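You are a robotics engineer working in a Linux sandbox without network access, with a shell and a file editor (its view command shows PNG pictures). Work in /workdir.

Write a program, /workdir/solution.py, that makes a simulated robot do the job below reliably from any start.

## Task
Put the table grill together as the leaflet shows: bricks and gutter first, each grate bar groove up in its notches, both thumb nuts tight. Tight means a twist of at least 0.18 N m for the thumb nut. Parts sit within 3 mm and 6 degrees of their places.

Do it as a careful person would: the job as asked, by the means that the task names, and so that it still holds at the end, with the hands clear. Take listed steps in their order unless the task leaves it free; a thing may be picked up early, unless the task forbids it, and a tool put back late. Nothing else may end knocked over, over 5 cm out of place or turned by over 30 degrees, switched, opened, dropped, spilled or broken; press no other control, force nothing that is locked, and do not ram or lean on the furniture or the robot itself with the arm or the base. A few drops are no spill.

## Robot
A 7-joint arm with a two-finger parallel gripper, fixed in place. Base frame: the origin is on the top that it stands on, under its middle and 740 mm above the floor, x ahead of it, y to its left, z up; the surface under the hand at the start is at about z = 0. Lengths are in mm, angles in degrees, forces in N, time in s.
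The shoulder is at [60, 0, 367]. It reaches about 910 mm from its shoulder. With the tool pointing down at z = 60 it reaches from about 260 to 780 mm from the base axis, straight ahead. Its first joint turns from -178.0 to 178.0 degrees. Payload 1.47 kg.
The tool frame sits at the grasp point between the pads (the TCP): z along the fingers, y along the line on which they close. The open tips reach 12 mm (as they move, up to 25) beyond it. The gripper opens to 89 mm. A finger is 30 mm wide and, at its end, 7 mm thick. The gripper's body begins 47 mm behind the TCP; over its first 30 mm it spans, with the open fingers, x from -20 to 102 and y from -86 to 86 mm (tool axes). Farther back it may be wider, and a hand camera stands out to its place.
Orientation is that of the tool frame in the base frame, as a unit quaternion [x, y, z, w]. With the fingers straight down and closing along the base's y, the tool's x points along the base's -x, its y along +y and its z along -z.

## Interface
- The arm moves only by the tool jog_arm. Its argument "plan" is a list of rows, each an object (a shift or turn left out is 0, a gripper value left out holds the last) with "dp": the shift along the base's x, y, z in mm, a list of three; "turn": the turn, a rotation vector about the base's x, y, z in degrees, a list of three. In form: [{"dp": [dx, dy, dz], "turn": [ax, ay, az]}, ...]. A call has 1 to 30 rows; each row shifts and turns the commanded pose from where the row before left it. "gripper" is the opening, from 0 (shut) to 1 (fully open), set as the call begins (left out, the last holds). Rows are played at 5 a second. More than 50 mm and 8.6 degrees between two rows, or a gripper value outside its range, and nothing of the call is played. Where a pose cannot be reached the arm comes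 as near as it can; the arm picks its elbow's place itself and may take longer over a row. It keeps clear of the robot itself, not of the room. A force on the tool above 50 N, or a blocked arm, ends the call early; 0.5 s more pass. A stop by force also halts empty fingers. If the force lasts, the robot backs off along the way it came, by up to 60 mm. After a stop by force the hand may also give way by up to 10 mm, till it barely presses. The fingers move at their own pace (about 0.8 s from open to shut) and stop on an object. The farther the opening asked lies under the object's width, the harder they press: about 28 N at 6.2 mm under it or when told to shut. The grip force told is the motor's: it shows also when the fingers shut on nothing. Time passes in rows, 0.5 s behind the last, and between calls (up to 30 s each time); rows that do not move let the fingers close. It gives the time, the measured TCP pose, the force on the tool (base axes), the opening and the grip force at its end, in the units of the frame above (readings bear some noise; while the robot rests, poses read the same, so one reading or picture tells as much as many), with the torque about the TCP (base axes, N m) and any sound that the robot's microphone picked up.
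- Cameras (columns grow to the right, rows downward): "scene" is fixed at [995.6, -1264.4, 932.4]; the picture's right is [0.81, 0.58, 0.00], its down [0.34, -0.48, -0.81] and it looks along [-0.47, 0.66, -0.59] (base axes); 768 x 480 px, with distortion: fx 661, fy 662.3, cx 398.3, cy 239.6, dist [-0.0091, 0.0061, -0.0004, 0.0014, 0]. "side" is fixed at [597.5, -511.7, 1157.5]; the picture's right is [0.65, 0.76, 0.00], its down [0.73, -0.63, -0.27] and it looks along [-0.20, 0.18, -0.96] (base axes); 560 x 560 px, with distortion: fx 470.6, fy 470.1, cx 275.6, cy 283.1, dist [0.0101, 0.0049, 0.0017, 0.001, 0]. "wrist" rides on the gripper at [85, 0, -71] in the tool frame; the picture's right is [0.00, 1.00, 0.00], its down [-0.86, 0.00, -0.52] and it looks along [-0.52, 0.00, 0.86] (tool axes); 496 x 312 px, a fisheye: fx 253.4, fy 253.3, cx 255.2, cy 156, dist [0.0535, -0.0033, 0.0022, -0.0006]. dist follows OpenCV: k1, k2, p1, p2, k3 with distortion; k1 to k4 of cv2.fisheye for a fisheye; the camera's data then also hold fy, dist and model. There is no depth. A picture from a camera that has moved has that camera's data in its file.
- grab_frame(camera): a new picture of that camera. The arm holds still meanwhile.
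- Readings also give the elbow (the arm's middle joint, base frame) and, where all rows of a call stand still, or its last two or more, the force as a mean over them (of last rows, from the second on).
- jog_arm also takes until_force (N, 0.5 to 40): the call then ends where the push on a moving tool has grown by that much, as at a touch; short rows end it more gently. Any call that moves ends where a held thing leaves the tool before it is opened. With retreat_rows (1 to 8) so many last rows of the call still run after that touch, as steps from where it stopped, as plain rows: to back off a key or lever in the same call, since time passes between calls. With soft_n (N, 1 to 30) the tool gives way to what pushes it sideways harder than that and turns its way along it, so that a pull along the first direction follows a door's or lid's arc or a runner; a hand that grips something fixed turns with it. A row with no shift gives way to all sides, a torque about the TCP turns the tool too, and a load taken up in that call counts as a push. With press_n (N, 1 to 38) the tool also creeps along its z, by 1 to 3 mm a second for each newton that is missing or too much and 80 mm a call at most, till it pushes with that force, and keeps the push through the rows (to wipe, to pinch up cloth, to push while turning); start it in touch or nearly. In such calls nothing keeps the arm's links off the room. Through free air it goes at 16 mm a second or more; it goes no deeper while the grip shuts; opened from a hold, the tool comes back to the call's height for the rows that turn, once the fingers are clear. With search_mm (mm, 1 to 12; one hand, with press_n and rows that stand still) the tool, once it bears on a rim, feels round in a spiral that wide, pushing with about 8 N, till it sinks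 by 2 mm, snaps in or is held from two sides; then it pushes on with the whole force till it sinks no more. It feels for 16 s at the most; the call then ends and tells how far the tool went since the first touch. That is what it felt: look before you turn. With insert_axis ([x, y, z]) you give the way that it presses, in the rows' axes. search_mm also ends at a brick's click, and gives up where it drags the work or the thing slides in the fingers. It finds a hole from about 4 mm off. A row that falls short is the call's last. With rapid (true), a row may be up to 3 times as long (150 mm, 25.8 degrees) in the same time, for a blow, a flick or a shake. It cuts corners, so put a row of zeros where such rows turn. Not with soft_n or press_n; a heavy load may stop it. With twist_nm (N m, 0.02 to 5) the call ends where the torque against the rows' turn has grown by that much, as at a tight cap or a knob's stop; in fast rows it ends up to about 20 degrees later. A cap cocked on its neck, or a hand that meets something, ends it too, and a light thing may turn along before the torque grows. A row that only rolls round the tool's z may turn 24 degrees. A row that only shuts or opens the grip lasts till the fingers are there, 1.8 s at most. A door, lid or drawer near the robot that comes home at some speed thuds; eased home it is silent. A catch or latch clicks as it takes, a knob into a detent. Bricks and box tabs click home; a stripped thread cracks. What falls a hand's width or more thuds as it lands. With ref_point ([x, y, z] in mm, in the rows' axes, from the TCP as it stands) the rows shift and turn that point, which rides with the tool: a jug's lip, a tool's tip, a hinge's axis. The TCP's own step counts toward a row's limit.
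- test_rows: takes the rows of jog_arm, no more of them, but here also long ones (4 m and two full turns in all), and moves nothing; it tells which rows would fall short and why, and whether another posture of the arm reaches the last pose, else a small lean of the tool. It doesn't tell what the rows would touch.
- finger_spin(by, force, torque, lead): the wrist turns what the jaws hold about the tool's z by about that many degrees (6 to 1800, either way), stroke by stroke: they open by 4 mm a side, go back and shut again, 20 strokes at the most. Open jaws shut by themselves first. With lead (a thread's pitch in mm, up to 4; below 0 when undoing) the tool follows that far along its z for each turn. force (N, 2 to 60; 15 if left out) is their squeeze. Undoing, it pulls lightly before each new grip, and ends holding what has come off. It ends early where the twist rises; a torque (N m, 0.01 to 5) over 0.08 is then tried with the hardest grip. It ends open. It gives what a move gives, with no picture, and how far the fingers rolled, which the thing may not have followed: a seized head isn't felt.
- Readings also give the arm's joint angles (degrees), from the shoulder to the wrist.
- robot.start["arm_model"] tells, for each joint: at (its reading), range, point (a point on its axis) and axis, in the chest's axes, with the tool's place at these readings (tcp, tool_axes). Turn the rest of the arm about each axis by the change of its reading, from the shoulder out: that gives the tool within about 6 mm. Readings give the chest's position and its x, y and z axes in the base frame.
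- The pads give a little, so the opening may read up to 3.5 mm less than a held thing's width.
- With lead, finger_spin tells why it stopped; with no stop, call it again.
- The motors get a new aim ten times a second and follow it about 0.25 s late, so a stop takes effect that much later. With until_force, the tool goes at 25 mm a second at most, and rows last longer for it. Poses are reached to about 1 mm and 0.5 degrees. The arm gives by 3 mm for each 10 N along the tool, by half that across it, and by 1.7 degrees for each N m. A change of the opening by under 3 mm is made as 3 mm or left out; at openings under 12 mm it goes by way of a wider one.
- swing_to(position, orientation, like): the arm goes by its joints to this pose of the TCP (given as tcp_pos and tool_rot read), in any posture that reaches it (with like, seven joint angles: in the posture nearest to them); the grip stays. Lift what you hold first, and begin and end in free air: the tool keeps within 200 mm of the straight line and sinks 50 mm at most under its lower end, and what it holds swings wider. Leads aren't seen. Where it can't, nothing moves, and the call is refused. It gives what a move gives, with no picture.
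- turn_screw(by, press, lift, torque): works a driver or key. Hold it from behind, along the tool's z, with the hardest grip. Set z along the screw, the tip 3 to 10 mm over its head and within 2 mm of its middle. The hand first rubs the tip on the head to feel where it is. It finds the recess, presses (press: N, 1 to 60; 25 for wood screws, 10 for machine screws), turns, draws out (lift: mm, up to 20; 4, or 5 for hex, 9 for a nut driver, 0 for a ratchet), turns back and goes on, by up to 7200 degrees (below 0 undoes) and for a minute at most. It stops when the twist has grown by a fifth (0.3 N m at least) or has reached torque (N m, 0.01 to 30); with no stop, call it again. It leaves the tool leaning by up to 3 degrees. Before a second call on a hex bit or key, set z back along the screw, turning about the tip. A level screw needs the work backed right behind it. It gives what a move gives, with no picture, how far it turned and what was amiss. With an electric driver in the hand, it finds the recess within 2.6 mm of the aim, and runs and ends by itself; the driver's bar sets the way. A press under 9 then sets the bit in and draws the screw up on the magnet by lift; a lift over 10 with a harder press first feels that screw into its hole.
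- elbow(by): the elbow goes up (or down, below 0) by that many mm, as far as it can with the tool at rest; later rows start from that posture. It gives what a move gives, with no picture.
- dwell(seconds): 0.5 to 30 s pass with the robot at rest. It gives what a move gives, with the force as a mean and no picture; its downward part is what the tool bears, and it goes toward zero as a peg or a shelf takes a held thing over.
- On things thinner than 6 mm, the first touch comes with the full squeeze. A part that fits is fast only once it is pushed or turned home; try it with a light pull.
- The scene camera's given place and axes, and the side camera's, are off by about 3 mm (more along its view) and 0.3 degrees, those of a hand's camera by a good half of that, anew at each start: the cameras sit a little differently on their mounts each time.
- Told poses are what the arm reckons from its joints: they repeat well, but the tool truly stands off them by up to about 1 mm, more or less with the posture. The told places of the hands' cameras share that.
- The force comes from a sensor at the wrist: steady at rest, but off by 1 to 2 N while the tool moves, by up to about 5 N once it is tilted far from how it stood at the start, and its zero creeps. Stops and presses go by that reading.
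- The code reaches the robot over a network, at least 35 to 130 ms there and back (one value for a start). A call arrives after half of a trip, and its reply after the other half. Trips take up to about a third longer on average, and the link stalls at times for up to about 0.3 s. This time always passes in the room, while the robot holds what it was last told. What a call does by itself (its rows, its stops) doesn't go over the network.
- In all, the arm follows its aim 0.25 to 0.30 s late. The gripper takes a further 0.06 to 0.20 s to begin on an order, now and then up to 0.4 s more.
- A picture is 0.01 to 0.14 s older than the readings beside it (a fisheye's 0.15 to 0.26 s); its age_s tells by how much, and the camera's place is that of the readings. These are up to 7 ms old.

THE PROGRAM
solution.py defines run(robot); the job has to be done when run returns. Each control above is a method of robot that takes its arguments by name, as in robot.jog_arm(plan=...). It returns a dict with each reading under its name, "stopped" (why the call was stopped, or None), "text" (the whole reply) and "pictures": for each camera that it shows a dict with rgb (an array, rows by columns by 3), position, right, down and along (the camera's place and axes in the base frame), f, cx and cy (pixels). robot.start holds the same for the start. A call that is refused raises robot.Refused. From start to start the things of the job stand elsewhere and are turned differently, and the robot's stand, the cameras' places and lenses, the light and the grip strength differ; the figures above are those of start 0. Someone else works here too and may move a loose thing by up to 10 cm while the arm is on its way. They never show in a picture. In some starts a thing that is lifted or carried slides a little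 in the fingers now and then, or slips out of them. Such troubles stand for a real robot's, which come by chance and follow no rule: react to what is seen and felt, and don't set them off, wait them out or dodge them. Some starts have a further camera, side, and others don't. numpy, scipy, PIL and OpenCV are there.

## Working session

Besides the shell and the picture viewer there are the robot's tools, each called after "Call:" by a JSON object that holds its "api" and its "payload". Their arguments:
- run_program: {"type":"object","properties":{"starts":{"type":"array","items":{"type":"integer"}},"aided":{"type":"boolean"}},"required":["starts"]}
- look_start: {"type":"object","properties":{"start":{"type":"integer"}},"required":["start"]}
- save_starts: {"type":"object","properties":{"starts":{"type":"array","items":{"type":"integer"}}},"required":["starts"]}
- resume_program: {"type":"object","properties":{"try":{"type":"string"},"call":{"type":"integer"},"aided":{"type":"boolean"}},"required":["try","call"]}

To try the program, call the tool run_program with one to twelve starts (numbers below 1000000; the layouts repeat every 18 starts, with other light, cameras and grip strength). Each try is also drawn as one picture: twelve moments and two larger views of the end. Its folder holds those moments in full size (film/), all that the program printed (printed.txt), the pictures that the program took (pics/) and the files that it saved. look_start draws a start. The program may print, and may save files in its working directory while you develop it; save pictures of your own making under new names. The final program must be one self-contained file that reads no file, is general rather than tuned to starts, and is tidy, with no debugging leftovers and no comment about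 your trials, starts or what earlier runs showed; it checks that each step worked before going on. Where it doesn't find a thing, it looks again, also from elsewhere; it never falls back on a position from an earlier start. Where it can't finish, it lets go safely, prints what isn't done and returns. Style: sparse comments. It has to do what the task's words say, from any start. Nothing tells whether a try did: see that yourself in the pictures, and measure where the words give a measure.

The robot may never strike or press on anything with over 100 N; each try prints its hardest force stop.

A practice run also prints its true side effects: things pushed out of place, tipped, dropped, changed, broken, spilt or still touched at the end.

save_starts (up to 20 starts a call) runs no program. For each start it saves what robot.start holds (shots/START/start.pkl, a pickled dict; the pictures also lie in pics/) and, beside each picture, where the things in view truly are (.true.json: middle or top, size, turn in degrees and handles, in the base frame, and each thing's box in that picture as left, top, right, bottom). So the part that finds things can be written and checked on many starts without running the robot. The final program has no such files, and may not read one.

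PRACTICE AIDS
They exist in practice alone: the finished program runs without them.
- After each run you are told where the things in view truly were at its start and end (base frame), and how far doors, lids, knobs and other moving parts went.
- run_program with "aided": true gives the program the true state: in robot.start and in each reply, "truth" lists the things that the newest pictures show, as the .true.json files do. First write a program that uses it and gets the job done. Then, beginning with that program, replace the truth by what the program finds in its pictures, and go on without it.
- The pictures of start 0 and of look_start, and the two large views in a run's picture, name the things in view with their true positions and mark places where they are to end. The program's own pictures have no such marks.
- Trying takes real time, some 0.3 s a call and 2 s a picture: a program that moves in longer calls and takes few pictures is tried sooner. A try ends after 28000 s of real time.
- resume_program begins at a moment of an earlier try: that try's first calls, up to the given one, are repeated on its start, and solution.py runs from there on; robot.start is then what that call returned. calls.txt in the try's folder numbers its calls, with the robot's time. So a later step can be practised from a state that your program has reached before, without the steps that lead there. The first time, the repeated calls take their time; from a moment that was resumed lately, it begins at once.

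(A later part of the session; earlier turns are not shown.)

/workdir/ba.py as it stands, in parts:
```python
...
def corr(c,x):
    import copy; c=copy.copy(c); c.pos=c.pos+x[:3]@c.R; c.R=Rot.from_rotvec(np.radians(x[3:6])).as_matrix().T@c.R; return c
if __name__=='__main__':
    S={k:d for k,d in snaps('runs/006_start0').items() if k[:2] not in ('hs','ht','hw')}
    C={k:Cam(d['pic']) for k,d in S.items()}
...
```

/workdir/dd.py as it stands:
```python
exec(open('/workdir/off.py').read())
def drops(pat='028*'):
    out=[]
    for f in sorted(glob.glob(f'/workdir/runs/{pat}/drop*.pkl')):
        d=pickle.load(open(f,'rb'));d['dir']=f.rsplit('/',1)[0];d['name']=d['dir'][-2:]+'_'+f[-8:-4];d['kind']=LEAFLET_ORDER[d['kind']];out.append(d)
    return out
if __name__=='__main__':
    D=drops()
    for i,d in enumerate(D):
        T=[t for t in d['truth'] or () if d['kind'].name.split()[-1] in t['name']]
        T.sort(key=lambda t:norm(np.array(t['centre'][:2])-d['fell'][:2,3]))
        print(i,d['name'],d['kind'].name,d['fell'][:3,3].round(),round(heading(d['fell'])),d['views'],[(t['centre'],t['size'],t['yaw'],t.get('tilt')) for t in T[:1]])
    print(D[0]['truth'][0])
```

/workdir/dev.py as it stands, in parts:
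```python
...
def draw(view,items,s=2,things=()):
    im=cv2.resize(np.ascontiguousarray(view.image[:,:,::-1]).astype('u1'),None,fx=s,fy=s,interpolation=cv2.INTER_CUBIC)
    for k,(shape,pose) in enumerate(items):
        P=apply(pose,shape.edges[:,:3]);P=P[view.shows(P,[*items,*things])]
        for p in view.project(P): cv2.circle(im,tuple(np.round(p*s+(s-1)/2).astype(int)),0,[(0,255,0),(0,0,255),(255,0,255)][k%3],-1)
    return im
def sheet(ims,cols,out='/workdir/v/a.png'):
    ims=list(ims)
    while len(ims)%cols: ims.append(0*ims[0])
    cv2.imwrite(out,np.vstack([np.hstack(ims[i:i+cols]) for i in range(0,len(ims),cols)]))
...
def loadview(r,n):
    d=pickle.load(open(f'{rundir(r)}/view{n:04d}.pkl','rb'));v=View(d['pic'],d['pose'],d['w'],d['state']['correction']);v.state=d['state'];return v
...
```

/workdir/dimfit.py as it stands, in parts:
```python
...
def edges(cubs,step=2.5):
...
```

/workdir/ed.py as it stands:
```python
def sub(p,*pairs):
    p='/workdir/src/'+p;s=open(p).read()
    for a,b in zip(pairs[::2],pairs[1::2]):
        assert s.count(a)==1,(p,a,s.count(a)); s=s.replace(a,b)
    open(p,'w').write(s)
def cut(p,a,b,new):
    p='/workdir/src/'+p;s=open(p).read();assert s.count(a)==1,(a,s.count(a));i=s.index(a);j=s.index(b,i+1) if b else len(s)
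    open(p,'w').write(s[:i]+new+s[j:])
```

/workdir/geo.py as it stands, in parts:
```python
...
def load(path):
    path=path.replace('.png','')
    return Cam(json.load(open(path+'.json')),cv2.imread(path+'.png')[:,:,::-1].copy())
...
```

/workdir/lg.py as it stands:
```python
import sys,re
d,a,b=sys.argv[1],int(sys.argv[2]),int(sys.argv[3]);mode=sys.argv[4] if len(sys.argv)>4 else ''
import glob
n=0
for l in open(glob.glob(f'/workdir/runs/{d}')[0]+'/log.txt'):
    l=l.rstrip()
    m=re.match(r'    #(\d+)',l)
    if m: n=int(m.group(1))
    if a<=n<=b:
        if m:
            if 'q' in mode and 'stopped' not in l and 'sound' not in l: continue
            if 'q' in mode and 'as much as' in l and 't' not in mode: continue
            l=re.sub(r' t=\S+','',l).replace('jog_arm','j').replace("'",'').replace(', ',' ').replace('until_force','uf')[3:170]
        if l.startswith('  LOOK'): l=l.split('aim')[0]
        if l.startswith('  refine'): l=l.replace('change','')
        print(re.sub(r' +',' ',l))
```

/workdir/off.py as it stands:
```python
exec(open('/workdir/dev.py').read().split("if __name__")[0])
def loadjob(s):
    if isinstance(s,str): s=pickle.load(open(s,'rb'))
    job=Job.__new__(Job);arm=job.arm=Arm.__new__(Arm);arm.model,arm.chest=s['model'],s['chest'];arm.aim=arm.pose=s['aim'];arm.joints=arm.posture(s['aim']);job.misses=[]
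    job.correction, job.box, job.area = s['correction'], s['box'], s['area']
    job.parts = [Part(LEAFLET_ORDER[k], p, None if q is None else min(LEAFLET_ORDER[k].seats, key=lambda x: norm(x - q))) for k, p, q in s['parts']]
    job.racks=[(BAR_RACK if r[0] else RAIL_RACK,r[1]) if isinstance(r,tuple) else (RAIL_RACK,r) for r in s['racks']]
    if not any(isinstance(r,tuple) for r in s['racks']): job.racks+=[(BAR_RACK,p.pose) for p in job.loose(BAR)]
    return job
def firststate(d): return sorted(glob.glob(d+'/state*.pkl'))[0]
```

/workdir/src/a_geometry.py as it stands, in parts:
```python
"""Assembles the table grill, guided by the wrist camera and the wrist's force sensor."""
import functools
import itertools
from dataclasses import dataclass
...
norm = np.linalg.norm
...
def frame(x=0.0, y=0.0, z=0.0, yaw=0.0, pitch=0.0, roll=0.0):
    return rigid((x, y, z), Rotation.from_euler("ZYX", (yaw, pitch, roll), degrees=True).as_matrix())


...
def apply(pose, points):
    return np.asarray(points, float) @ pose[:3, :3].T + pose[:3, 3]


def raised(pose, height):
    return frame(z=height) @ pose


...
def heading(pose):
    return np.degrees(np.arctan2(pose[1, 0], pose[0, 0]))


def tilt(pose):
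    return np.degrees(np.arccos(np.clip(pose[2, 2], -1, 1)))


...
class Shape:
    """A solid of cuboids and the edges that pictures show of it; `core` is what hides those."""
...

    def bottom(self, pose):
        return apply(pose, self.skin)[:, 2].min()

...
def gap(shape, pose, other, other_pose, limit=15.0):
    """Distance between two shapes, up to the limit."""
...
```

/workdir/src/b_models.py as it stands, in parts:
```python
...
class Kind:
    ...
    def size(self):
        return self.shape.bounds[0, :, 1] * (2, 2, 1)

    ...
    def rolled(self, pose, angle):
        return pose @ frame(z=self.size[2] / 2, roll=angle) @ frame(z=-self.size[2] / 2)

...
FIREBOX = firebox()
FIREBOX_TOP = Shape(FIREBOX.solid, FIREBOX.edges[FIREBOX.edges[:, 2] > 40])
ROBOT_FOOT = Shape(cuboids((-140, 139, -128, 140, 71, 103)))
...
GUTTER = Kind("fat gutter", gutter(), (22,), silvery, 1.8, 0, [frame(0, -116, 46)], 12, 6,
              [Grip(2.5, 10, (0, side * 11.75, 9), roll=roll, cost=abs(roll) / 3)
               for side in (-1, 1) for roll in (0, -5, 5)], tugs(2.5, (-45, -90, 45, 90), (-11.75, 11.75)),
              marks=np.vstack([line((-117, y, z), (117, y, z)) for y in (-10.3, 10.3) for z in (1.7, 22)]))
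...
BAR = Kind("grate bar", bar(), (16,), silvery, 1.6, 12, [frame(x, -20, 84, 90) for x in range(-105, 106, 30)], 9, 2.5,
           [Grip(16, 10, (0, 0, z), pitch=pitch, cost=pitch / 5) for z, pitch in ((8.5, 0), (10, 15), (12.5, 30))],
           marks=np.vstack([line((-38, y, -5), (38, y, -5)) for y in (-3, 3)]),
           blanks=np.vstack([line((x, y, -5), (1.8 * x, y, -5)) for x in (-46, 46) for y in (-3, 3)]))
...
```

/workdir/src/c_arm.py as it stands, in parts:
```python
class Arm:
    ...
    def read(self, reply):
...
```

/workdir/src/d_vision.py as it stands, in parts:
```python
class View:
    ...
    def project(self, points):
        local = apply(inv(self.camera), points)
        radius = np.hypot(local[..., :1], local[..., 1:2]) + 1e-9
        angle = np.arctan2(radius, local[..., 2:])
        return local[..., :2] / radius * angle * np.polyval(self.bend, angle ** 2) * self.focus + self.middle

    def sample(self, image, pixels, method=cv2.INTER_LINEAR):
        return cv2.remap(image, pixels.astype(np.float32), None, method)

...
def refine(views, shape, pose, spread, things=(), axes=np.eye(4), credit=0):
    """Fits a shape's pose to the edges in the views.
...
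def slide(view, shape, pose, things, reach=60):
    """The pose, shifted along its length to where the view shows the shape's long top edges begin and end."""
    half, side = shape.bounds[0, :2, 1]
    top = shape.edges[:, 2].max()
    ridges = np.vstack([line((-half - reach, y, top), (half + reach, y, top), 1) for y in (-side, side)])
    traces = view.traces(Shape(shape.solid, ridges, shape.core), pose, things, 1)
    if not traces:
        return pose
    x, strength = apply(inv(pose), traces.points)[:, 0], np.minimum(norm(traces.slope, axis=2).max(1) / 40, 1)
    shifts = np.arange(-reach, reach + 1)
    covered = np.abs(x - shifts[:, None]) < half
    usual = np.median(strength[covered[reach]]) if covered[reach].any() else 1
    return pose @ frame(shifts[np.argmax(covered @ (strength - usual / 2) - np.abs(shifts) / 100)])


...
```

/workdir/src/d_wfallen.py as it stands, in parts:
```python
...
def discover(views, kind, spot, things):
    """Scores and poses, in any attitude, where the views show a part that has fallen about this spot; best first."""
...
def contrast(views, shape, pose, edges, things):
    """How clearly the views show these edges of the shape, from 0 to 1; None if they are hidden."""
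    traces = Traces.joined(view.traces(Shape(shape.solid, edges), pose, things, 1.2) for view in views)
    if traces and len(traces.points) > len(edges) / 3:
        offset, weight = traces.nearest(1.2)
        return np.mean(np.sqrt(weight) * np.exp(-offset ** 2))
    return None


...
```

Call:
{"api": "run_program", "payload": {"starts": [32,36], "aided": true}}

```text
start 32: the program ran to its end; ended at 1250 s after 615 calls; force stops 0; side effects: none; picture: runs/029_start32/film.png
truly, at the start (base frame, mm): grill firebox middle [278.0, -290.0, 58.0], turned 88.0 degrees; firebrick middle [492.0, -469.0, 11.0], turned 177.0 degrees; firebrick middle [483.0, -368.0, 11.0], turned -177.0 degrees; firebrick middle [461.0, -290.0, 11.0], turned -175.0 degrees; fat gutter middle [281.0, 89.0, 11.0], turned -179.0 degrees; notched rail middle [267.0, -59.0, 20.0], turned 177.0 degrees; notched rail middle [269.0, -14.0, 20.0], turned 177.0 degrees; wind shield middle [271.0, 32.0, 50.0], turned 177.0 degrees; grate bar middle [397.0, -586.0, 18.0], turned -176.0 degrees; grate bar middle [361.0, -588.0, 18.0], turned -176.0 degrees; grate bar middle [325.0, -591.0, 18.0], turned -176.0 degrees; grate bar middle [289.0, -593.0, 18.0], turned -176.0 degrees; grate bar middle [253.0, -596.0, 18.0], turned -176.0 degrees; grate bar middle [217.0, -598.0, 18.0], turned -176.0 degrees; grate bar middle [181.0, -601.0, 18.0], turned -176.0 degrees; grate bar middle [145.0, -603.0, 18.0], turned -176.0 degrees
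truly, at the end (base frame, mm): grill firebox middle [278.0, -290.0, 58.0], turned 88.0 degrees; firebrick middle [257.0, -290.0, 40.0], turned -92.0 degrees; firebrick middle [255.0, -369.0, 40.0], turned 88.0 degrees; firebrick middle [259.0, -211.0, 40.0], turned 88.0 degrees; fat gutter middle [424.0, -362.0, 11.0], turned -92.0 degrees; notched rail middle [267.0, -59.0, 20.0], turned 177.0 degrees; notched rail middle [269.0, -14.0, 20.0], turned 177.0 degrees; wind shield middle [271.0, 32.0, 50.0], turned 177.0 degrees; grate bar middle [495.0, -320.0, 11.0], turned 179.0 degrees; grate bar middle [361.0, -588.0, 18.0], turned -176.0 degrees; grate bar middle [325.0, -591.0, 18.0], turned -176.0 degrees; grate bar middle [289.0, -593.0, 18.0], turned -176.0 degrees; grate bar middle [253.0, -596.0, 18.0], turned -176.0 degrees; grate bar middle [217.0, -598.0, 18.0], turned -176.0 degrees; grate bar middle [181.0, -601.0, 18.0], turned -176.0 degrees; grate bar middle [145.0, -603.0, 18.0], turned -176.0 degrees

start 36: the program ran to its end; ended at 434 s after 221 calls; force stops 0; side effects: none; picture: runs/029_start36/film.png
truly, at the start (base frame, mm): grill firebox middle [273.0, -298.0, 58.0], turned 85.0 degrees; firebrick middle [457.0, -461.0, 11.0], turned -177.0 degrees; firebrick middle [488.0, -374.0, 11.0], turned 174.0 degrees; firebrick middle [483.0, -288.0, 11.0], turned -179.0 degrees; fat gutter middle [235.0, 107.0, 11.0], turned -177.0 degrees; notched rail middle [314.0, -58.0, 20.0], turned 176.0 degrees; notched rail middle [317.0, -13.0, 20.0], turned 176.0 degrees; wind shield middle [320.0, 32.0, 50.0], turned 176.0 degrees; grate bar middle [483.0, -606.0, 18.0], turned -175.0 degrees; grate bar middle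 [447.0, -610.0, 18.0], turned -175.0 degrees; grate bar middle [412.0, -613.0, 18.0], turned -175.0 degrees; grate bar middle [376.0, -616.0, 18.0], turned -175.0 degrees; grate bar middle [340.0, -620.0, 18.0], turned -175.0 degrees; grate bar middle [304.0, -623.0, 18.0], turned -175.0 degrees; grate bar middle [268.0, -626.0, 18.0], turned -175.0 degrees; grate bar middle [232.0, -630.0, 18.0], turned -175.0 degrees
truly, at the end (base frame, mm): grill firebox middle [273.0, -298.0, 58.0], turned 85.0 degrees; firebrick middle [252.0, -297.0, 40.0], turned -96.0 degrees; firebrick middle [245.0, -375.0, 40.0], turned 85.0 degrees; firebrick middle [260.0, -217.0, 40.0], turned -96.0 degrees; fat gutter middle [458.0, -307.0, 11.0], turned 115.0 degrees; notched rail middle [314.0, -58.0, 20.0], turned 176.0 degrees; notched rail middle [317.0, -13.0, 20.0], turned 176.0 degrees; wind shield middle [320.0, 32.0, 50.0], turned 176.0 degrees; grate bar middle [418.0, -333.0, 11.0], turned -156.0 degrees; grate bar middle [447.0, -610.0, 18.0], turned -175.0 degrees; grate bar middle [412.0, -613.0, 18.0], turned -175.0 degrees; grate bar middle [376.0, -616.0, 18.0], turned -175.0 degrees; grate bar middle [340.0, -620.0, 18.0], turned -175.0 degrees; grate bar middle [304.0, -623.0, 18.0], turned -175.0 degrees; grate bar middle [268.0, -626.0, 18.0], turned -175.0 degrees; grate bar middle [232.0, -630.0, 18.0], turned -175.0 degrees
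 raise Lost("a part slipped out of the fingers")
<run_path>.Lost: a part slipped out of the fingers
```

```bash
cd /workdir; for s in 32 36; do echo == $s; grep -E "^(SIGHT|ROLL|TRANSFER|SETTLED|  HELD|  discover|  settle)|left the|sound" runs/029_start$s/log.txt | cut -c1-170 | sed 's/  */ /g' | grep -v "HELD True"; done
```

```text
== 32
 discover [0.88 0.83 0.76 0.74 0.73 0.73 0.72 0.71 0.71 0.71]
 settle 0.86
SIGHT fat gutter True [130, 133, 136] [283.4 87.6 11. ] h -179 tilt 0 y_z -0.00 true ([281.0, 89.0, 11.0], -179.0, 0)
TRANSFER True [ 428.4 -317.6 11.1] h 118 tilt 0 y_z 0.00
TRANSFER True [ 420.7 -397.7 120.2] h -88 tilt 90 y_z 0.00
TRANSFER True [ 427.2 -362.6 13.1] h -92 tilt 90 y_z 1.00
 discover [1.07 1.04 0.99 0.95 0.91 0.85 0.83]
 settle 0.75
SIGHT fat gutter True [201, 204, 207] [ 426.1 -364.3 13. ] h -92 tilt 90 y_z 1.00 true ([424.0, -361.0, 13.0], -92.0, 90)
ROLL fat gutter 90 error [-1.1 -1.65 -0.14 0.12 0. -0.4 ]
TRANSFER True [ 416.1 -355.6 120.1] h -88 tilt 90 y_z -0.00
TRANSFER True [ 427.2 -362.6 11.1] h -92 tilt 180 y_z -0.00
 discover [1.13 1.04 1.01 0.95 0.92 0.89 0.82]
 settle 0.77
SIGHT fat gutter True [253, 256, 259] [ 426.6 -364.7 11. ] h 88 tilt 180 y_z 0.00 true ([424.0, -362.0, 11.0], -92.0, 180)
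ROLL fat gutter 180 error [ -0.57 -2.08 -0.14 -0.01 0.19 179.64]
TRANSFER True [ 417.8 -356.6 120.1] h -88 tilt 90 y_z -0.00
TRANSFER True [ 427.2 -362.6 13.1] h -92 tilt 90 y_z -1.00
 discover [1.08 1.08 0.98 0.93 0.88 0.86 0.85 0.83 0.78]
 settle 0.75
SIGHT fat gutter True [305, 308, 311] [ 427.3 -364. 13. ] h 88 tilt 90 y_z 1.00 true ([425.0, -361.0, 13.0], -92.0, 90)
ROLL fat gutter -90 error [ 0.05 -1.38 -0.14 -179.8 5.31 -0.01]
TRANSFER True [ 416.1 -355.6 120.1] h -88 tilt 90 y_z 0.00
TRANSFER True [ 427.2 -362.6 11.1] h -92 tilt 0 y_z 0.00
 discover [0.96 0.94 0.89 0.87 0.87 0.84 0.77 0.77 0.74 0.74]
 settle 0.75
SIGHT fat gutter True [357, 360, 363] [ 426.8 -364.8 11. ] h 88 tilt 0 y_z -0.00 true ([424.0, -362.0, 11.0], -92.0, 0)
ROLL fat gutter 0 error [ -0.37 -2.16 -0.14 -0.01 0.18 179.33]
SETTLED True False
 discover [0.68 0.68 0.66 0.61 0.59 0.58 0.54 0.53 0.5 0.49]
 settle 0.64
SIGHT grate bar True [367, 370, 373] [ 398. -588.6 21.1] h 94 tilt 6 y_z -0.11 true ([397.0, -586.0, 18.0], -176.0, 0)
TRANSFER True [ 498.4 -319.5 13.1] h 88 tilt 0 y_z -0.00
TRANSFER True [ 486.1 -357.5 95.1] h 92 tilt 90 y_z -0.00
TRANSFER True [ 495.9 -319.5 8.1] h -92 tilt 90 y_z 1.00
 discover [1.09 0.95 0.93 0.86 0.76 0.71 0.7 0.68 0.64]
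 settle 0.75
SIGHT grate bar True [438, 441, 444] [ 495.2 -321.6 8. ] h 88 tilt 90 y_z -1.00 true ([496.0, -320.0, 8.0], -2.0, 90)
ROLL grate bar 90 error [ -0.68 -2.08 -0.06 -179.79 5.72 -0.01]
TRANSFER True [ 461.1 -177.6 94.8] h 92 tilt 90 y_z -0.00
TRANSFER True [ 498.4 -319.6 8.1] h 88 tilt 180 y_z 0.00
 discover [1.04 0.98 0.82 0.75 0.7 0.69 0.68 0.65 0.63 0.58]
 settle 0.83
SIGHT grate bar True [488, 491, 494] [ 498.7 -321.2 8. ] h 88 tilt 180 y_z 0.00 true None
ROLL grate bar 180 error [ 0.3 -1.7 -0.06 0.12 0. -0.19]
TRANSFER True [ 490.4 -360.2 95.1] h 92 tilt 90 y_z 0.00
TRANSFER True [ 500.9 -319.6 8.1] h -92 tilt 90 y_z -1.00
 discover [1.12 0.98 0.94 0.79 0.75 0.74 0.72 0.71 0.7 ]
 settle 0.79
SIGHT grate bar True [539, 542, 545] [ 502.1 -322. 8. ] h 89 tilt 90 y_z 1.00 true ([498.0, -320.0, 8.0], -1.0, 90)
ROLL grate bar -90 error [ 1.18 -2.37 -0.06 -179.83 4.15 -0.01]
TRANSFER True [ 465.5 -175.2 94.8] h 92 tilt 90 y_z 0.00
TRANSFER True [ 498.4 -319.5 13.1] h 88 tilt 0 y_z -0.00
 discover [0.61 0.57 0.57 0.55 0.55 0.55 0.54 0.53 0.53 0.53]
 settle 0.69
SIGHT grate bar True [589, 592, 595] [ 499.2 -321.8 17. ] h -92 tilt 12 y_z 0.20 true ([495.0, -320.0, 11.0], 179.0, 0)
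ROLL grate bar 0 error [ 0.81 -2.27 3.93 18.41 -2.71 -179.03]
SETTLED False False
 discover [1.16 1.06 1.04 0.94 0.93 0.92 0.92 0.89 0.76 0.74]
 settle 0.79
SIGHT handle True [599, 602, 605] [ 515.2 -158.1 12. ] h 82 tilt 0 y_z -0.00 true None
 HELD False
TRANSFER False [ 503.3 -139.6 11.7] h 58 tilt 0 y_z -0.00
ROLLTEST no fetch
== 36
 #93 t=171.5 jog_arm 5 {} p=[482.4, -287.4, 189.4] w=0.0/16.7 F=[0.2, -0.2, 0.3] M=[0.03, 0.01, -0.01] stopped in row 5: the held thing left the tool; the commanded po
 discover [1.45 1.01 1.01 0.94 0.91 0.89 0.85 0.83 0.83 0.82]
 settle 0.97
SIGHT firebrick True [97, 100, 103] [ 488.2 -281.1 11. ] h 173 tilt 0 y_z 0.00 true ([489.0, -282.0, 11.0], 173.0, 0)
SETTLED True False
 discover [0.59 0.57 0.55 0.53 0.53 0.53 0.53 0.53 0.53 0.53]
 settle 0.72
SIGHT fat gutter True [130, 133, 136] [227.3 107.5 19.5] h -178 tilt 105 y_z -0.97 true ([235.0, 107.0, 11.0], -177.0, 0)
TRANSFER True [ 428.6 -242.8 11. ] h 114 tilt 0 y_z 0.00
 HELD False
TRANSFER False [ 406.8 -411.9 120. ] h 174 tilt 90 y_z 0.00
ROLLTEST failed
 discover [0.72 0.65 0.65 0.61 0.59 0.55 0.54 0.52 0.51 0.51]
 settle 0.72
SIGHT grate bar True [185, 188, 191] [ 484. -605.2 23.7] h -85 tilt 15 y_z 0.26 true ([483.0, -606.0, 18.0], -175.0, 0)
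TRANSFER True [ 420. -332.4 13. ] h -66 tilt 0 y_z -0.00
 #220 t=434.2 jog_arm 8 {'until_force': 9} p=[419.7, -335.6, 58.6] w=0.0/20.7 F=[-0.4, 0.8, 0.4] M=[-0.12, -0.07, -0.02] stopped in row 6: the held thing left the tool
```

```bash
cd /workdir && python lg.py 029_start32 606 615 | cut -c1-170; python lg.py 029_start36 137 181 | grep -v "search\|LOOK" | cut -c1-170
```

```text
 #606 j 3 {gripper: np.float64(0.5551801801801801)} p=[527.4 -60.1 203.0] w=49.2/0.1 F=[-0.5 0.5 0.2] M=[-0.06 -0.05 0.04]
 #607 swing_to 0 {} p=[506.6 -157.3 188.9] w=49.2/0.0 F=[-0.2 0.7 0.1] M=[-0.1 -0.03 -0.04]
 #608 j 26 {uf: 8} p=[495.8 -154.7 61.3] w=49.2/0.1 F=[-0.3 0.4 -0.4] M=[-0.07 -0.06 -0.03]
 #609 j 2 {} p=[495.9 -154.8 61.6] w=49.2/0.0 F=[-0.5 0.4 -0.3] M=[-0.07 -0.08 -0.03]
 LOOK 610 
 refine handle share 0.05 [-0. -0.31 -0. 0. 0. -0.07] at [ 515.55 -158.1 0. ] 82.55
 #611 j 1 {uf: 5} p=[495.9 -154.8 61.5] w=49.2/0.1 F=[-0.4 0.3 -0.2] M=[-0.05 -0.06 -0.02]
 #612 j 10 {uf: 5} p=[506.5 -155.8 34.2] w=49.2/0.1 F=[-0.7 0.4 0.4] M=[-0.06 -0.07 -0.03] stopped in row 10: the force on the tool changed by as much as was ask
 #613 j 3 {gripper: np.float64(0.5551801801801801)} p=[506.4 -155.7 34.3] w=49.2/0.0 F=[-0.1 0.4 0.0] M=[-0.09 -0.03 -0.03]
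 #614 j 1 {} p=[506.0 -156.1 63.2] w=49.2/0.0 F=[-0.6 0.2 -0.1] M=[-0.05 -0.09 -0.02]
 #615 j 5 {} p=[505.9 -155.7 188.9] w=49.2/0.0 F=[0.0 0.3 -0.1] M=[-0.03 -0.01 -0.02]
 HELD False
TRANSFER False [ 503.3 -139.6 11.7] h 58 tilt 0 y_z -0.00
ROLLTEST no fetch
 #137 j 3 {gripper: np.float64(0.47297297297297297)} p=[305.4 130.0 235.8] w=42.4/0.1 F=[-0.3 -0.2 -0.1] M=[0.04 -0.07 -0.02]
 #138 swing_to 0 {} p=[304.5 116.4 191.2] w=42.4/0.0 F=[0.0 -0.2 0.2] M=[0.03 -0.01 0.01]
 #139 j 30 {uf: 8} p=[226.7 124.9 65.8] w=42.4/0.0 F=[0.5 0.0 -0.3] M=[-0.02 0.06 -0.02]
 #140 j 2 {} p=[226.7 125.0 66.0] w=42.4/0.1 F=[0.4 -0.3 -0.3] M=[0.03 0.04 -0.02]
 refine fat gutter share 0.05 [ 0. -0.31 0. 0. 0. -0.17] at [227.3 107.8 -0. ] -178.20
 #142 j 1 {uf: 5} p=[226.7 125.0 66.0] w=42.4/0.0 F=[0.6 -0.3 -0.3] M=[0.04 0.06 -0.03]
 #143 j 11 {uf: 5} p=[227.0 115.5 36.8] w=42.4/0.0 F=[0.5 0.0 -0.1] M=[-0.01 0.05 -0.03]
 #144 j 3 {gripper: 0.0} p=[226.9 115.5 37.6] w=28.0/27.6 F=[0.8 -0.1 1.8] M=[0.0 -0.1 -0.03]
 #145 j 8 {uf: 9} p=[226.2 115.3 76.8] w=27.6/27.9 F=[0.7 0.0 -0.9] M=[0.01 0.14 -0.03]
 #146 j 5 {} p=[304.5 114.9 192.6] w=27.6/28.4 F=[0.2 -0.3 -0.9] M=[0.05 0.05 0.0]
 HELD True
 #147 j 4 {} p=[304.1 114.9 223.8] w=27.6/27.8 F=[-0.3 -0.5 -0.7] M=[0.08 0.0 0.0]
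 #148 j 4 {} p=[304.3 115.1 251.9] w=27.6/27.7 F=[-0.1 -0.2 -1.0] M=[0.01 0.03 -0.01]
 #149 swing_to 0 {} p=[428.4 -242.6 194.1] w=27.6/27.8 F=[-0.3 -0.2 -1.1] M=[0.09 -0.03 0.0]
 #150 j 5 {} p=[428.9 -242.5 73.5] w=27.6/27.9 F=[1.0 -0.4 -1.0] M=[0.11 -0.12 -0.07]
 #151 j 5 {uf: 2} p=[429.0 -242.4 70.5] w=27.2/28.3 F=[1.1 -0.7 -1.7] M=[0.11 -0.06 -0.05] stopped in row 3: the force on the tool changed by as much as was aske
 #152 j 30 {uf: 1.5} p=[429.0 -242.9 70.2] w=27.2/27.4 F=[0.7 -0.6 -0.8] M=[0.09 -0.02 -0.02] stopped in row 3: the force on the tool changed by as much as was aske
 TRY uvz [-0.22 -0.46 31.46] rot [-0.33 0.16 -0.25] F [-0.53 -0.75 -0.8 ] M [-0.01 -0.09 -0.02]
 #153 j 1 {} p=[429.0 -242.6 72.8] w=27.2/28.3 F=[0.1 -0.4 -0.8] M=[0.09 -0.05 -0.02]
 #154 j 30 {uf: 1.5} p=[429.0 -242.5 71.7] w=27.2/27.9 F=[0.1 -0.4 -1.0] M=[0.09 -0.06 -0.02] stopped in row 4: the force on the tool changed by as much as was aske
 TRY uvz [ 0.18 -0.42 32.96] rot [-0.28 0. -0.09] F [-0.39 -0.14 -1. ] M [-0.05 -0.1 -0.02]
 #155 j 1 {} p=[428.9 -243.4 75.2] w=27.2/27.5 F=[1.5 -1.0 -0.7] M=[0.09 -0.02 -0.05]
 #156 j 1 {uf: 3} p=[428.9 -242.9 75.2] w=27.2/27.7 F=[2.3 -1.2 -1.1] M=[0.06 -0.04 -0.06]
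 #157 j 30 {uf: 1.5} p=[429.3 -241.8 73.0] w=27.2/28.1 F=[1.6 -0.4 -1.6] M=[0.08 -0.06 -0.07] stopped in row 4: the force on the tool changed by as much as was aske
 TRY uvz [ 0.9 -0.65 34.26] rot [-0.23 0.1 -0.25] F [-0.24 -1.63 -1.6 ] M [-0.05 -0.09 -0.07]
 #158 j 1 {} p=[428.7 -242.4 76.6] w=27.2/28.2 F=[3.3 -0.6 -2.0] M=[0.05 -0.12 -0.13]
 #159 j 2 {uf: 3} p=[428.8 -242.8 77.0] w=27.2/27.9 F=[2.3 0.3 -0.8] M=[0.12 -0.07 -0.12]
 #160 j 30 {uf: 1.5} p=[428.8 -243.6 76.4] w=27.2/27.2 F=[1.3 -0.6 -1.9] M=[0.12 -0.08 -0.06] stopped in row 3: the force on the tool changed by as much as was aske
 TRY uvz [-0.94 -0.32 37.66] rot [-0.33 0.16 -0.15] F [-0.47 -1.35 -1.9 ] M [-0.07 -0.13 -0.06]
 #161 j 1 {} p=[428.4 -243.5 79.7] w=27.2/28.3 F=[0.4 -0.1 -0.8] M=[0.09 0.01 -0.02]
 #162 j 2 {uf: 3} p=[429.1 -241.2 79.5] w=27.2/28.4 F=[0.2 -0.2 -1.2] M=[0.1 0.04 0.0]
 #163 j 30 {uf: 1.5} p=[429.2 -241.3 55.9] w=27.2/27.8 F=[-0.3 -0.2 -0.8] M=[0.09 -0.03 0.0]
 #164 j 24 {uf: 1.5} p=[429.6 -241.8 43.0] w=27.2/28.0 F=[-0.2 -0.4 -0.5] M=[0.09 -0.03 0.0] stopped in row 19: the force on the tool changed by as much as was ask
 TRY uvz [ 0.93 -0.96 4.26] rot [ 0.08 -0.05 -0.15] F [-0.42 0.16 -0.5 ] M [-0.02 -0.09 0. ]
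 LOWER True 5
 #165 j 11 {uf: 3} p=[429.0 -241.9 42.2] w=26.8/28.0 F=[0.0 -0.7 0.1] M=[0.03 -0.05 0.0] stopped in row 5: the force on the tool changed by as much as was aske
 #166 j 3 {gripper: np.float64(0.47297297297297297)} p=[429.0 -241.9 42.1] w=42.0/0.0 F=[0.1 -0.3 0.1] M=[0.06 0.0 0.0]
 #167 j 4 {} p=[428.7 -241.5 74.3] w=42.0/0.0 F=[-0.1 -0.3 -0.3] M=[0.05 -0.02 0.0]
 #168 j 4 {} p=[429.2 -241.3 194.2] w=42.0/0.1 F=[-0.2 -0.1 0.2] M=[0.02 -0.04 0.0]
PUT BACK
TRANSFER True [ 428.6 -242.8 11. ] h 114 tilt 0 y_z 0.00
 plan fat gutter grip 2 take psi 114 give psi 115
 #169 j 3 {gripper: np.float64(0.5405405405405406)} p=[429.2 -241.2 193.7] w=48.0/0.1 F=[0.0 -0.5 -0.1] M=[0.08 -0.03 0.0]
 #170 swing_to 0 {} p=[431.7 -249.3 187.1] w=48.0/0.1 F=[-0.3 0.8 0.0] M=[-0.08 -0.05 -0.01]
 #171 j 28 {uf: 8} p=[440.2 -268.7 52.3] w=48.0/0.1 F=[-0.2 0.7 0.3] M=[-0.1 -0.05 0.01]
 #172 j 2 {} p=[440.3 -268.7 52.6] w=48.0/0.1 F=[-0.5 0.8 0.2] M=[-0.09 -0.08 -0.02]
 refine fat gutter share 0.00 [ 0. 0.02 -0. 0. 0. -0.89] at [ 428.9 -242.64 -0.02] 115.06
 #174 j 1 {uf: 5} p=[439.8 -269.3 52.5] w=48.0/0.0 F=[-0.2 0.7 0.3] M=[-0.1 -0.04 0.02]
 #175 j 11 {uf: 5} p=[430.2 -247.9 32.4] w=48.0/0.0 F=[-0.3 0.5 0.2] M=[-0.07 -0.05 0.0]
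 #176 j 3 {gripper: 0.0} p=[430.1 -248.0 32.5] w=26.0/27.8 F=[-0.3 0.6 0.5] M=[-0.08 -0.04 0.02]
 #177 j 8 {uf: 9} p=[430.6 -247.3 62.6] w=26.0/27.3 F=[2.7 0.9 -1.5] M=[-0.01 -0.05 -0.1] stopped in row 8: the force on the tool changed by as much as was aske
 #178 j 11 {uf: 9} p=[431.2 -249.5 33.6] w=26.0/28.3 F=[0.3 -0.8 3.8] M=[0.13 0.1 0.0]
 #179 j 3 {gripper: np.float64(0.5405405405405406)} p=[431.2 -249.4 33.5] w=48.0/0.1 F=[-0.3 0.5 0.5] M=[-0.11 -0.06 0.0]
 #180 j 1 {} p=[429.7 -248.0 61.8] w=48.0/0.0 F=[-0.3 0.8 0.3] M=[-0.11 -0.06 0.0]
 #181 j 5 {} p=[429.7 -248.0 186.6] w=48.0/0.0 F=[-0.6 0.5 -0.2] M=[-0.04 -0.06 -0.04]
 HELD False
TRANSFER False [ 406.8 -411.9 120. ] h 174 tilt 90 y_z 0.00
ROLLTEST failed
```

```bash
cd /workdir && cat > t2.py <<'E'
exec(open('/workdir/dd.py').read().split("if __name__")[0])
D={d['name']:d for d in drops('029*')};ims=[];print(list(D))
for n in sys.argv[1:]:
    d=D[n]
    for k in d['views']:
        v=loadview(d['dir'],k);im=draw(v,[(d['kind'].shape,d['found'])],1);cv2.putText(im,n,(4,16),0,0.5,(0,255,255),1);ims.append(im)
sheet(ims,3)
E
rm -f v/a.png; python t2.py 36_0136 36_0191 32_0595 32_0605
```

```text
['32_0136', '32_0207', '32_0259', '32_0311', '32_0363', '32_0373', '32_0444', '32_0494', '32_0545', '32_0595', '32_0605', '36_0103', '36_0136', '36_0191']
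```

View /workdir/v/a.png

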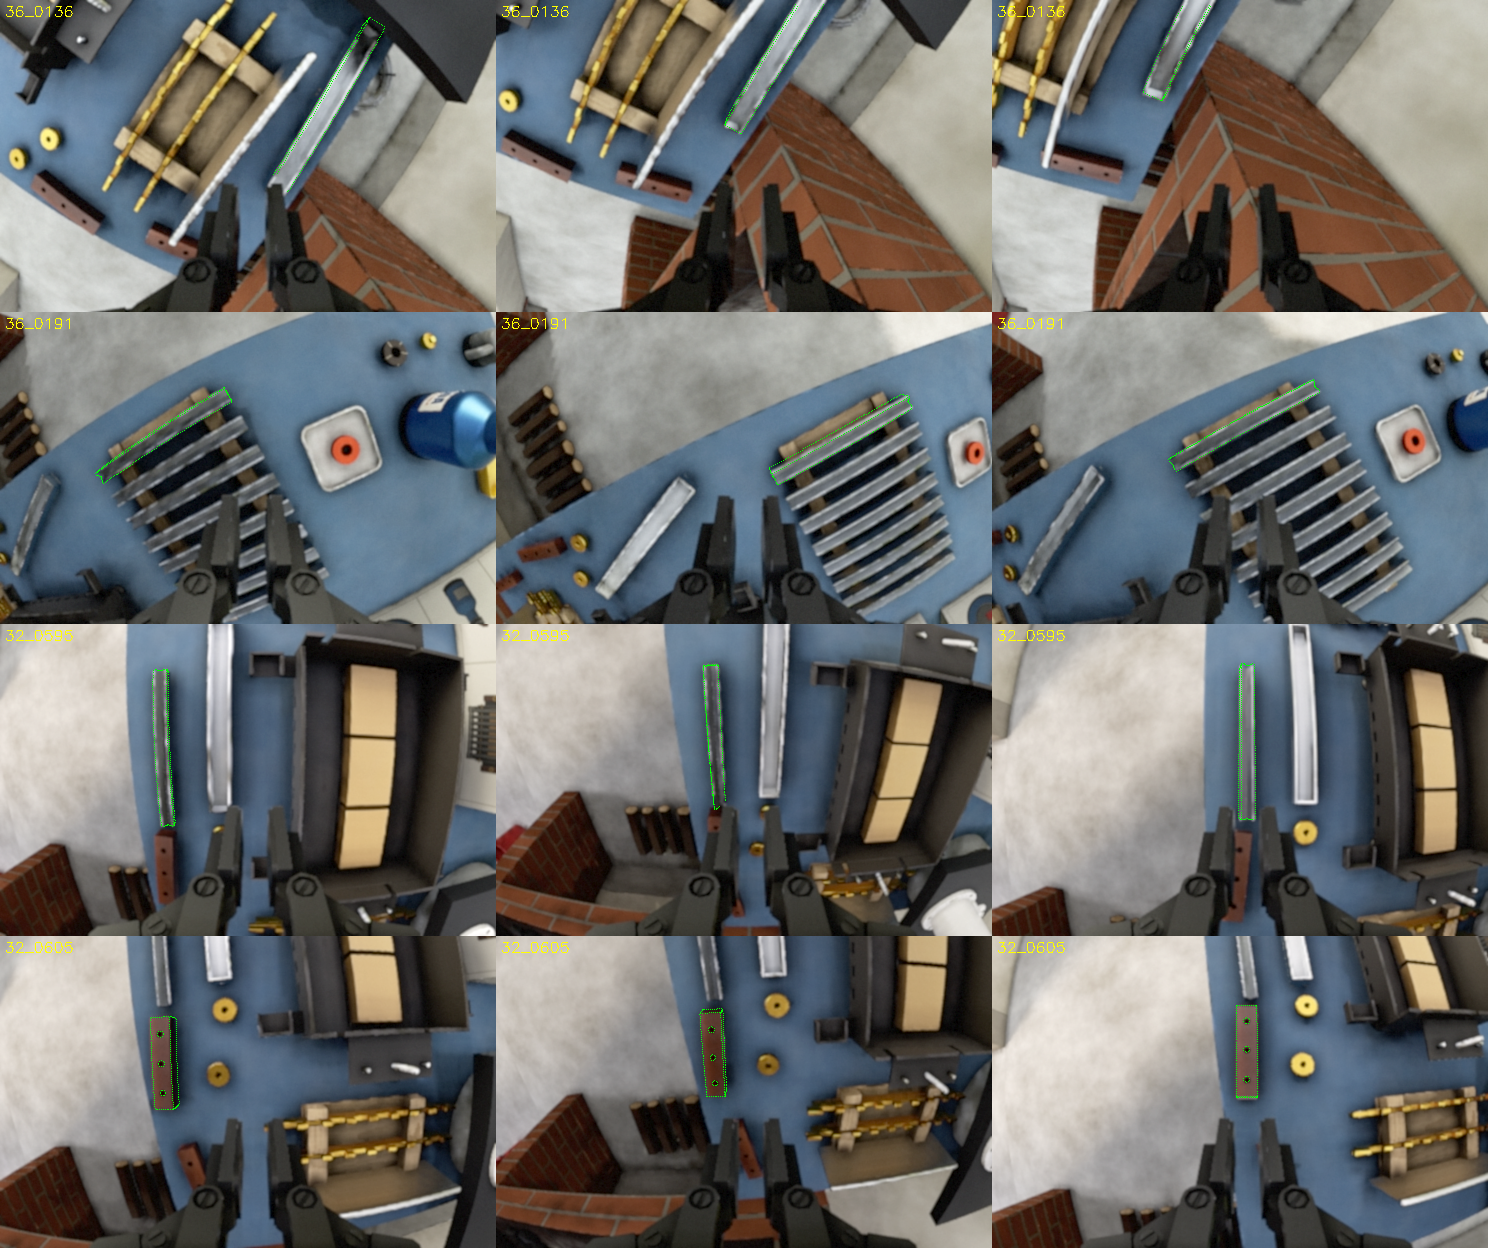

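```bash
cd /workdir && cat > t.py <<'E'
from ed import *
sub('a_geometry.py','import functools\n','import copy\nimport functools\n','''    def bottom(self, pose):''','''    def showing(self, edges):
        other = copy.copy(self)
        other.edges = edges
        return other

    def bottom(self, pose):''')
sub('d_vision.py','Shape(shape.solid, ridges, shape.core)','shape.showing(ridges)')
sub('b_models.py','Shape(FIREBOX.solid, FIREBOX.edges[FIREBOX.edges[:, 2] > 40])','FIREBOX.showing(FIREBOX.edges[FIREBOX.edges[:, 2] > 40])')
E
python t.py; cat > ev.py <<'E'
exec(open('/workdir/dd.py').read().split("if __name__")[0])
import os
def cases(pats=('028*','029*')):
    try: cache=pickle.load(open('disc2.pkl','rb'))
    except: cache={}
    out=[]
    for pat in pats:
      for i,d in enumerate(drops(pat)):
        key=d['dir'][-11:-8]+'_'+d['name']
        if pat=='028*' and i not in (0,1,3,5,7,11,18,20,23,27,28): continue
        V=[loadview(d['dir'],n) for n in d['views']]
        if len(V)<2: continue
        job=loadjob(V[0].state);kind=d['kind']
        things=job.things(job.parts[d['part']]) if 'part' in d else job.things()
        if key not in cache: cache[key]=discover(V,kind,kind.middle(d['fell'])[:2],things);pickle.dump(cache,open('disc2.pkl','wb'))
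        found=[(s,p) for s,p in cache[key] if all(gap(kind.shape,p,*t)>-5 for t in things)]
        T=[t for t in d['truth'] or () if kind.name.split()[-1] in t['name']]
        t=min(T,key=lambda t:norm(np.array(t['centre'])-kind.middle(found[0][1])),default=None) if found else None
        out.append((key,kind,V,things,found,t,d,job))
    return out
E
cat > t2.py <<'E'
exec(open('/workdir/ev.py').read())
def upper(kind,pose):
    e=kind.shape.edges; off=(e[:,:3]-(0,0,kind.size[2]/2))*(0,1,1)
    return kind.shape.showing(e[off@pose[2,:3]>-3.5])
for key,kind,V,things,found,t,d,job in cases():
    if kind not in (BAR,GUTTER): continue
    middle, lever = frame(z=kind.size[2] / 2), np.maximum(kind.size[[1, 0, 0]] / 2, 15)
    spread, fits = np.r_[4, 3, 3, np.degrees(3 / lever)], []
    guesses=[p for s,p in found[:2]]
    for guess, angle in itertools.product(guesses, range(0, 180, 30)):
        p=kind.rolled(guess, angle)
        if tilt(p)>90: p=kind.rolled(p,180)
        fits.append((refine(V,upper(kind,p),p,spread,things,middle)[0],'free'))
    g=guesses[0]
    for z in {kind.rest,0}:
      for a in (0,90):
        flat=kind.rolled(frame(*kind.middle(g)[:2],0,heading(g)),a);flat=raised(flat,(z or -kind.shape.bottom(flat))+(2 if z and a and kind is GUTTER else 0))
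        fits.append((refine(V,upper(kind,flat),flat,(4,4,0,0,0,3),things,middle@frame(roll=-a))[0],f'flat{z},{a}'))
    R=[(contrast(V,kind.shape.showing(None),p,upper(kind,p).edges,things) or 0,n,p) for p,n in fits]
    b=max((r for r in R if r[1]=='free'),key=lambda r:r[0])
    print(key,kind.name[-3:],t and (t['centre'],t['tilt']),'| free %.2f'%b[0],kind.middle(b[2]).round(1),round(tilt(b[2])),'|',*[f'{n} {c:.2f}' for c,n,p in R if n!='free'])
E
sed -i 's/view.traces(Shape(shape.solid, edges), pose/view.traces(shape.showing(edges), pose/' src/d_wfallen.py; time python t2.py
```

```text
028_30_0149 ter ([432.0, -108.0, 38.0], 142) | free 0.79 [ 431.9 -107.5   37.6] 40 | flat0,0 0.27 flat0,90 0.38
028_30_0205 bar ([411.0, -620.0, 20.0], 89) | free 0.79 [ 415.  -618.4   17.7] 93 | flat0,0 0.59 flat0,90 0.57 flat12,0 0.53 flat12,90 0.54
028_30_0255 bar ([290.0, -461.0, 62.0], 17) | free 0.76 [ 289.2 -460.8   67.6] 80 | flat0,0 0.00 flat0,90 0.00 flat12,0 0.00 flat12,90 0.00
028_30_0355 bar ([284.0, -410.0, 74.0], 61) | free 0.55 [ 282.7 -410.9   76.4] 63 | flat0,0 0.00 flat0,90 0.00 flat12,0 0.00 flat12,90 0.00
028_32_0110 ter ([476.0, -114.0, 11.0], 0) | free 0.63 [ 480.5 -116.2    7.4] 5 | flat0,0 0.56 flat0,90 0.61
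028_36_0117 ter ([406.0, -146.0, 33.0], 90) | free 0.81 [ 406.8 -145.7   33.6] 93 | flat0,0 0.51 flat0,90 0.43
028_37_0247 bar ([410.0, -527.0, 17.0], 91) | free 0.86 [ 405.7 -526.1   15.4] 80 | flat0,0 0.72 flat0,90 0.73 flat12,0 0.60 flat12,90 0.60
028_37_0272 bar ([505.0, -557.0, 8.0], 90) | free 0.87 [ 506.3 -555.     7.7] 92 | flat0,0 0.57 flat0,90 0.86 flat12,0 0.37 flat12,90 0.37
029_32_0136 ter ([281.0, 89.0, 11.0], 0) | free 0.84 [283.1  88.9   9.6] 5 | flat0,0 0.80 flat0,90 0.62
029_32_0207 ter ([424.0, -361.0, 13.0], 90) | free 0.82 [ 426.9 -364.3   14.6] 85 | flat0,0 0.42 flat0,90 0.79
029_32_0259 ter ([424.0, -362.0, 11.0], 180) | free 0.80 [ 426.7 -364.6   12.1] 1 | flat0,0 0.78 flat0,90 0.38
029_32_0311 ter ([425.0, -361.0, 13.0], 90) | free 0.88 [ 427.6 -364.    14.9] 87 | flat0,0 0.47 flat0,90 0.79
029_32_0363 ter ([424.0, -362.0, 11.0], 0) | free 0.83 [ 427.1 -364.8   13. ] 4 | flat0,0 0.78 flat0,90 0.68
029_32_0373 bar ([397.0, -586.0, 18.0], 0) | free 0.70 [ 396.6 -588.9   20.1] 79 | flat0,0 0.49 flat0,90 0.39 flat12,0 0.60 flat12,90 0.62
029_32_0444 bar ([496.0, -320.0, 8.0], 90) | free 0.68 [ 493.4 -321.4   10.7] 86 | flat0,0 0.62 flat0,90 0.62 flat12,0 0.56 flat12,90 0.57
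029_32_0494 bar None | free 0.74 [ 498.7 -321.3    7.4] 90 | flat0,0 0.56 flat0,90 0.74 flat12,0 0.34 flat12,90 0.34
029_32_0545 bar ([498.0, -320.0, 8.0], 90) | free 0.68 [ 501.3 -321.7    9.6] 94 | flat0,0 0.58 flat0,90 0.66 flat12,0 0.52 flat12,90 0.52
029_32_0595 bar ([495.0, -320.0, 11.0], 0) | free 0.75 [ 496.6 -322.4   18.5] 75 | flat0,0 0.65 flat0,90 0.67 flat12,0 0.57 flat12,90 0.58
029_36_0136 ter ([235.0, 107.0, 11.0], 0) | free 0.81 [227.  103.9  22. ] 86 | flat0,0 0.67 flat0,90 0.67
029_36_0191 bar ([483.0, -606.0, 18.0], 0) | free 0.75 [ 484.  -605.3   23.7] 75 | flat0,0 0.73 flat0,90 0.59 flat12,0 0.62 flat12,90 0.61
real	2m19.192s
user	2m20.525s
sys	0m0.756s
```

```bash
cd /workdir && cat > t2.py <<'E'
exec(open('/workdir/ev.py').read())
ims=[]
def strip(v,pose,h):
    X,Y=np.meshgrid(np.arange(-130,130,0.55),np.arange(-22,22,0.55))
    return np.clip(v.sample(v.image,v.project(apply(pose,np.dstack([X,Y,0*X+h]))),cv2.INTER_CUBIC),0,255).astype('u1')[:,:,::-1].copy()
for key,kind,V,things,found,t,d,job in cases():
    if kind not in (BAR,GUTTER) or t and t['centre'][2]>25: continue
    g=found[0][1];side=t is not None and t['tilt']==90
    z=t['centre'][2]+(0 if kind is GUTTER or t['tilt'] else 2.5) if t else 8
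    flat=frame(*kind.middle(g)[:2],z,heading(g),roll=90*side)@frame(z=-kind.size[2]/2)
    p=refine(V,kind.shape,flat,(4,4,0,0,0,3),things,frame(z=kind.size[2]/2,roll=-90*side))[0]
    for v in V:
        im=strip(v,frame(*kind.middle(p),heading(p)),kind.size[1 if side else 2]/2);cv2.putText(im,key+' '+str(t and t['tilt']),(4,10),0,0.35,(0,255,255),1);ims.append(im)
sheet(ims,3)
E
rm -f v/a.png; python t2.py
```

```text
(no output)
```

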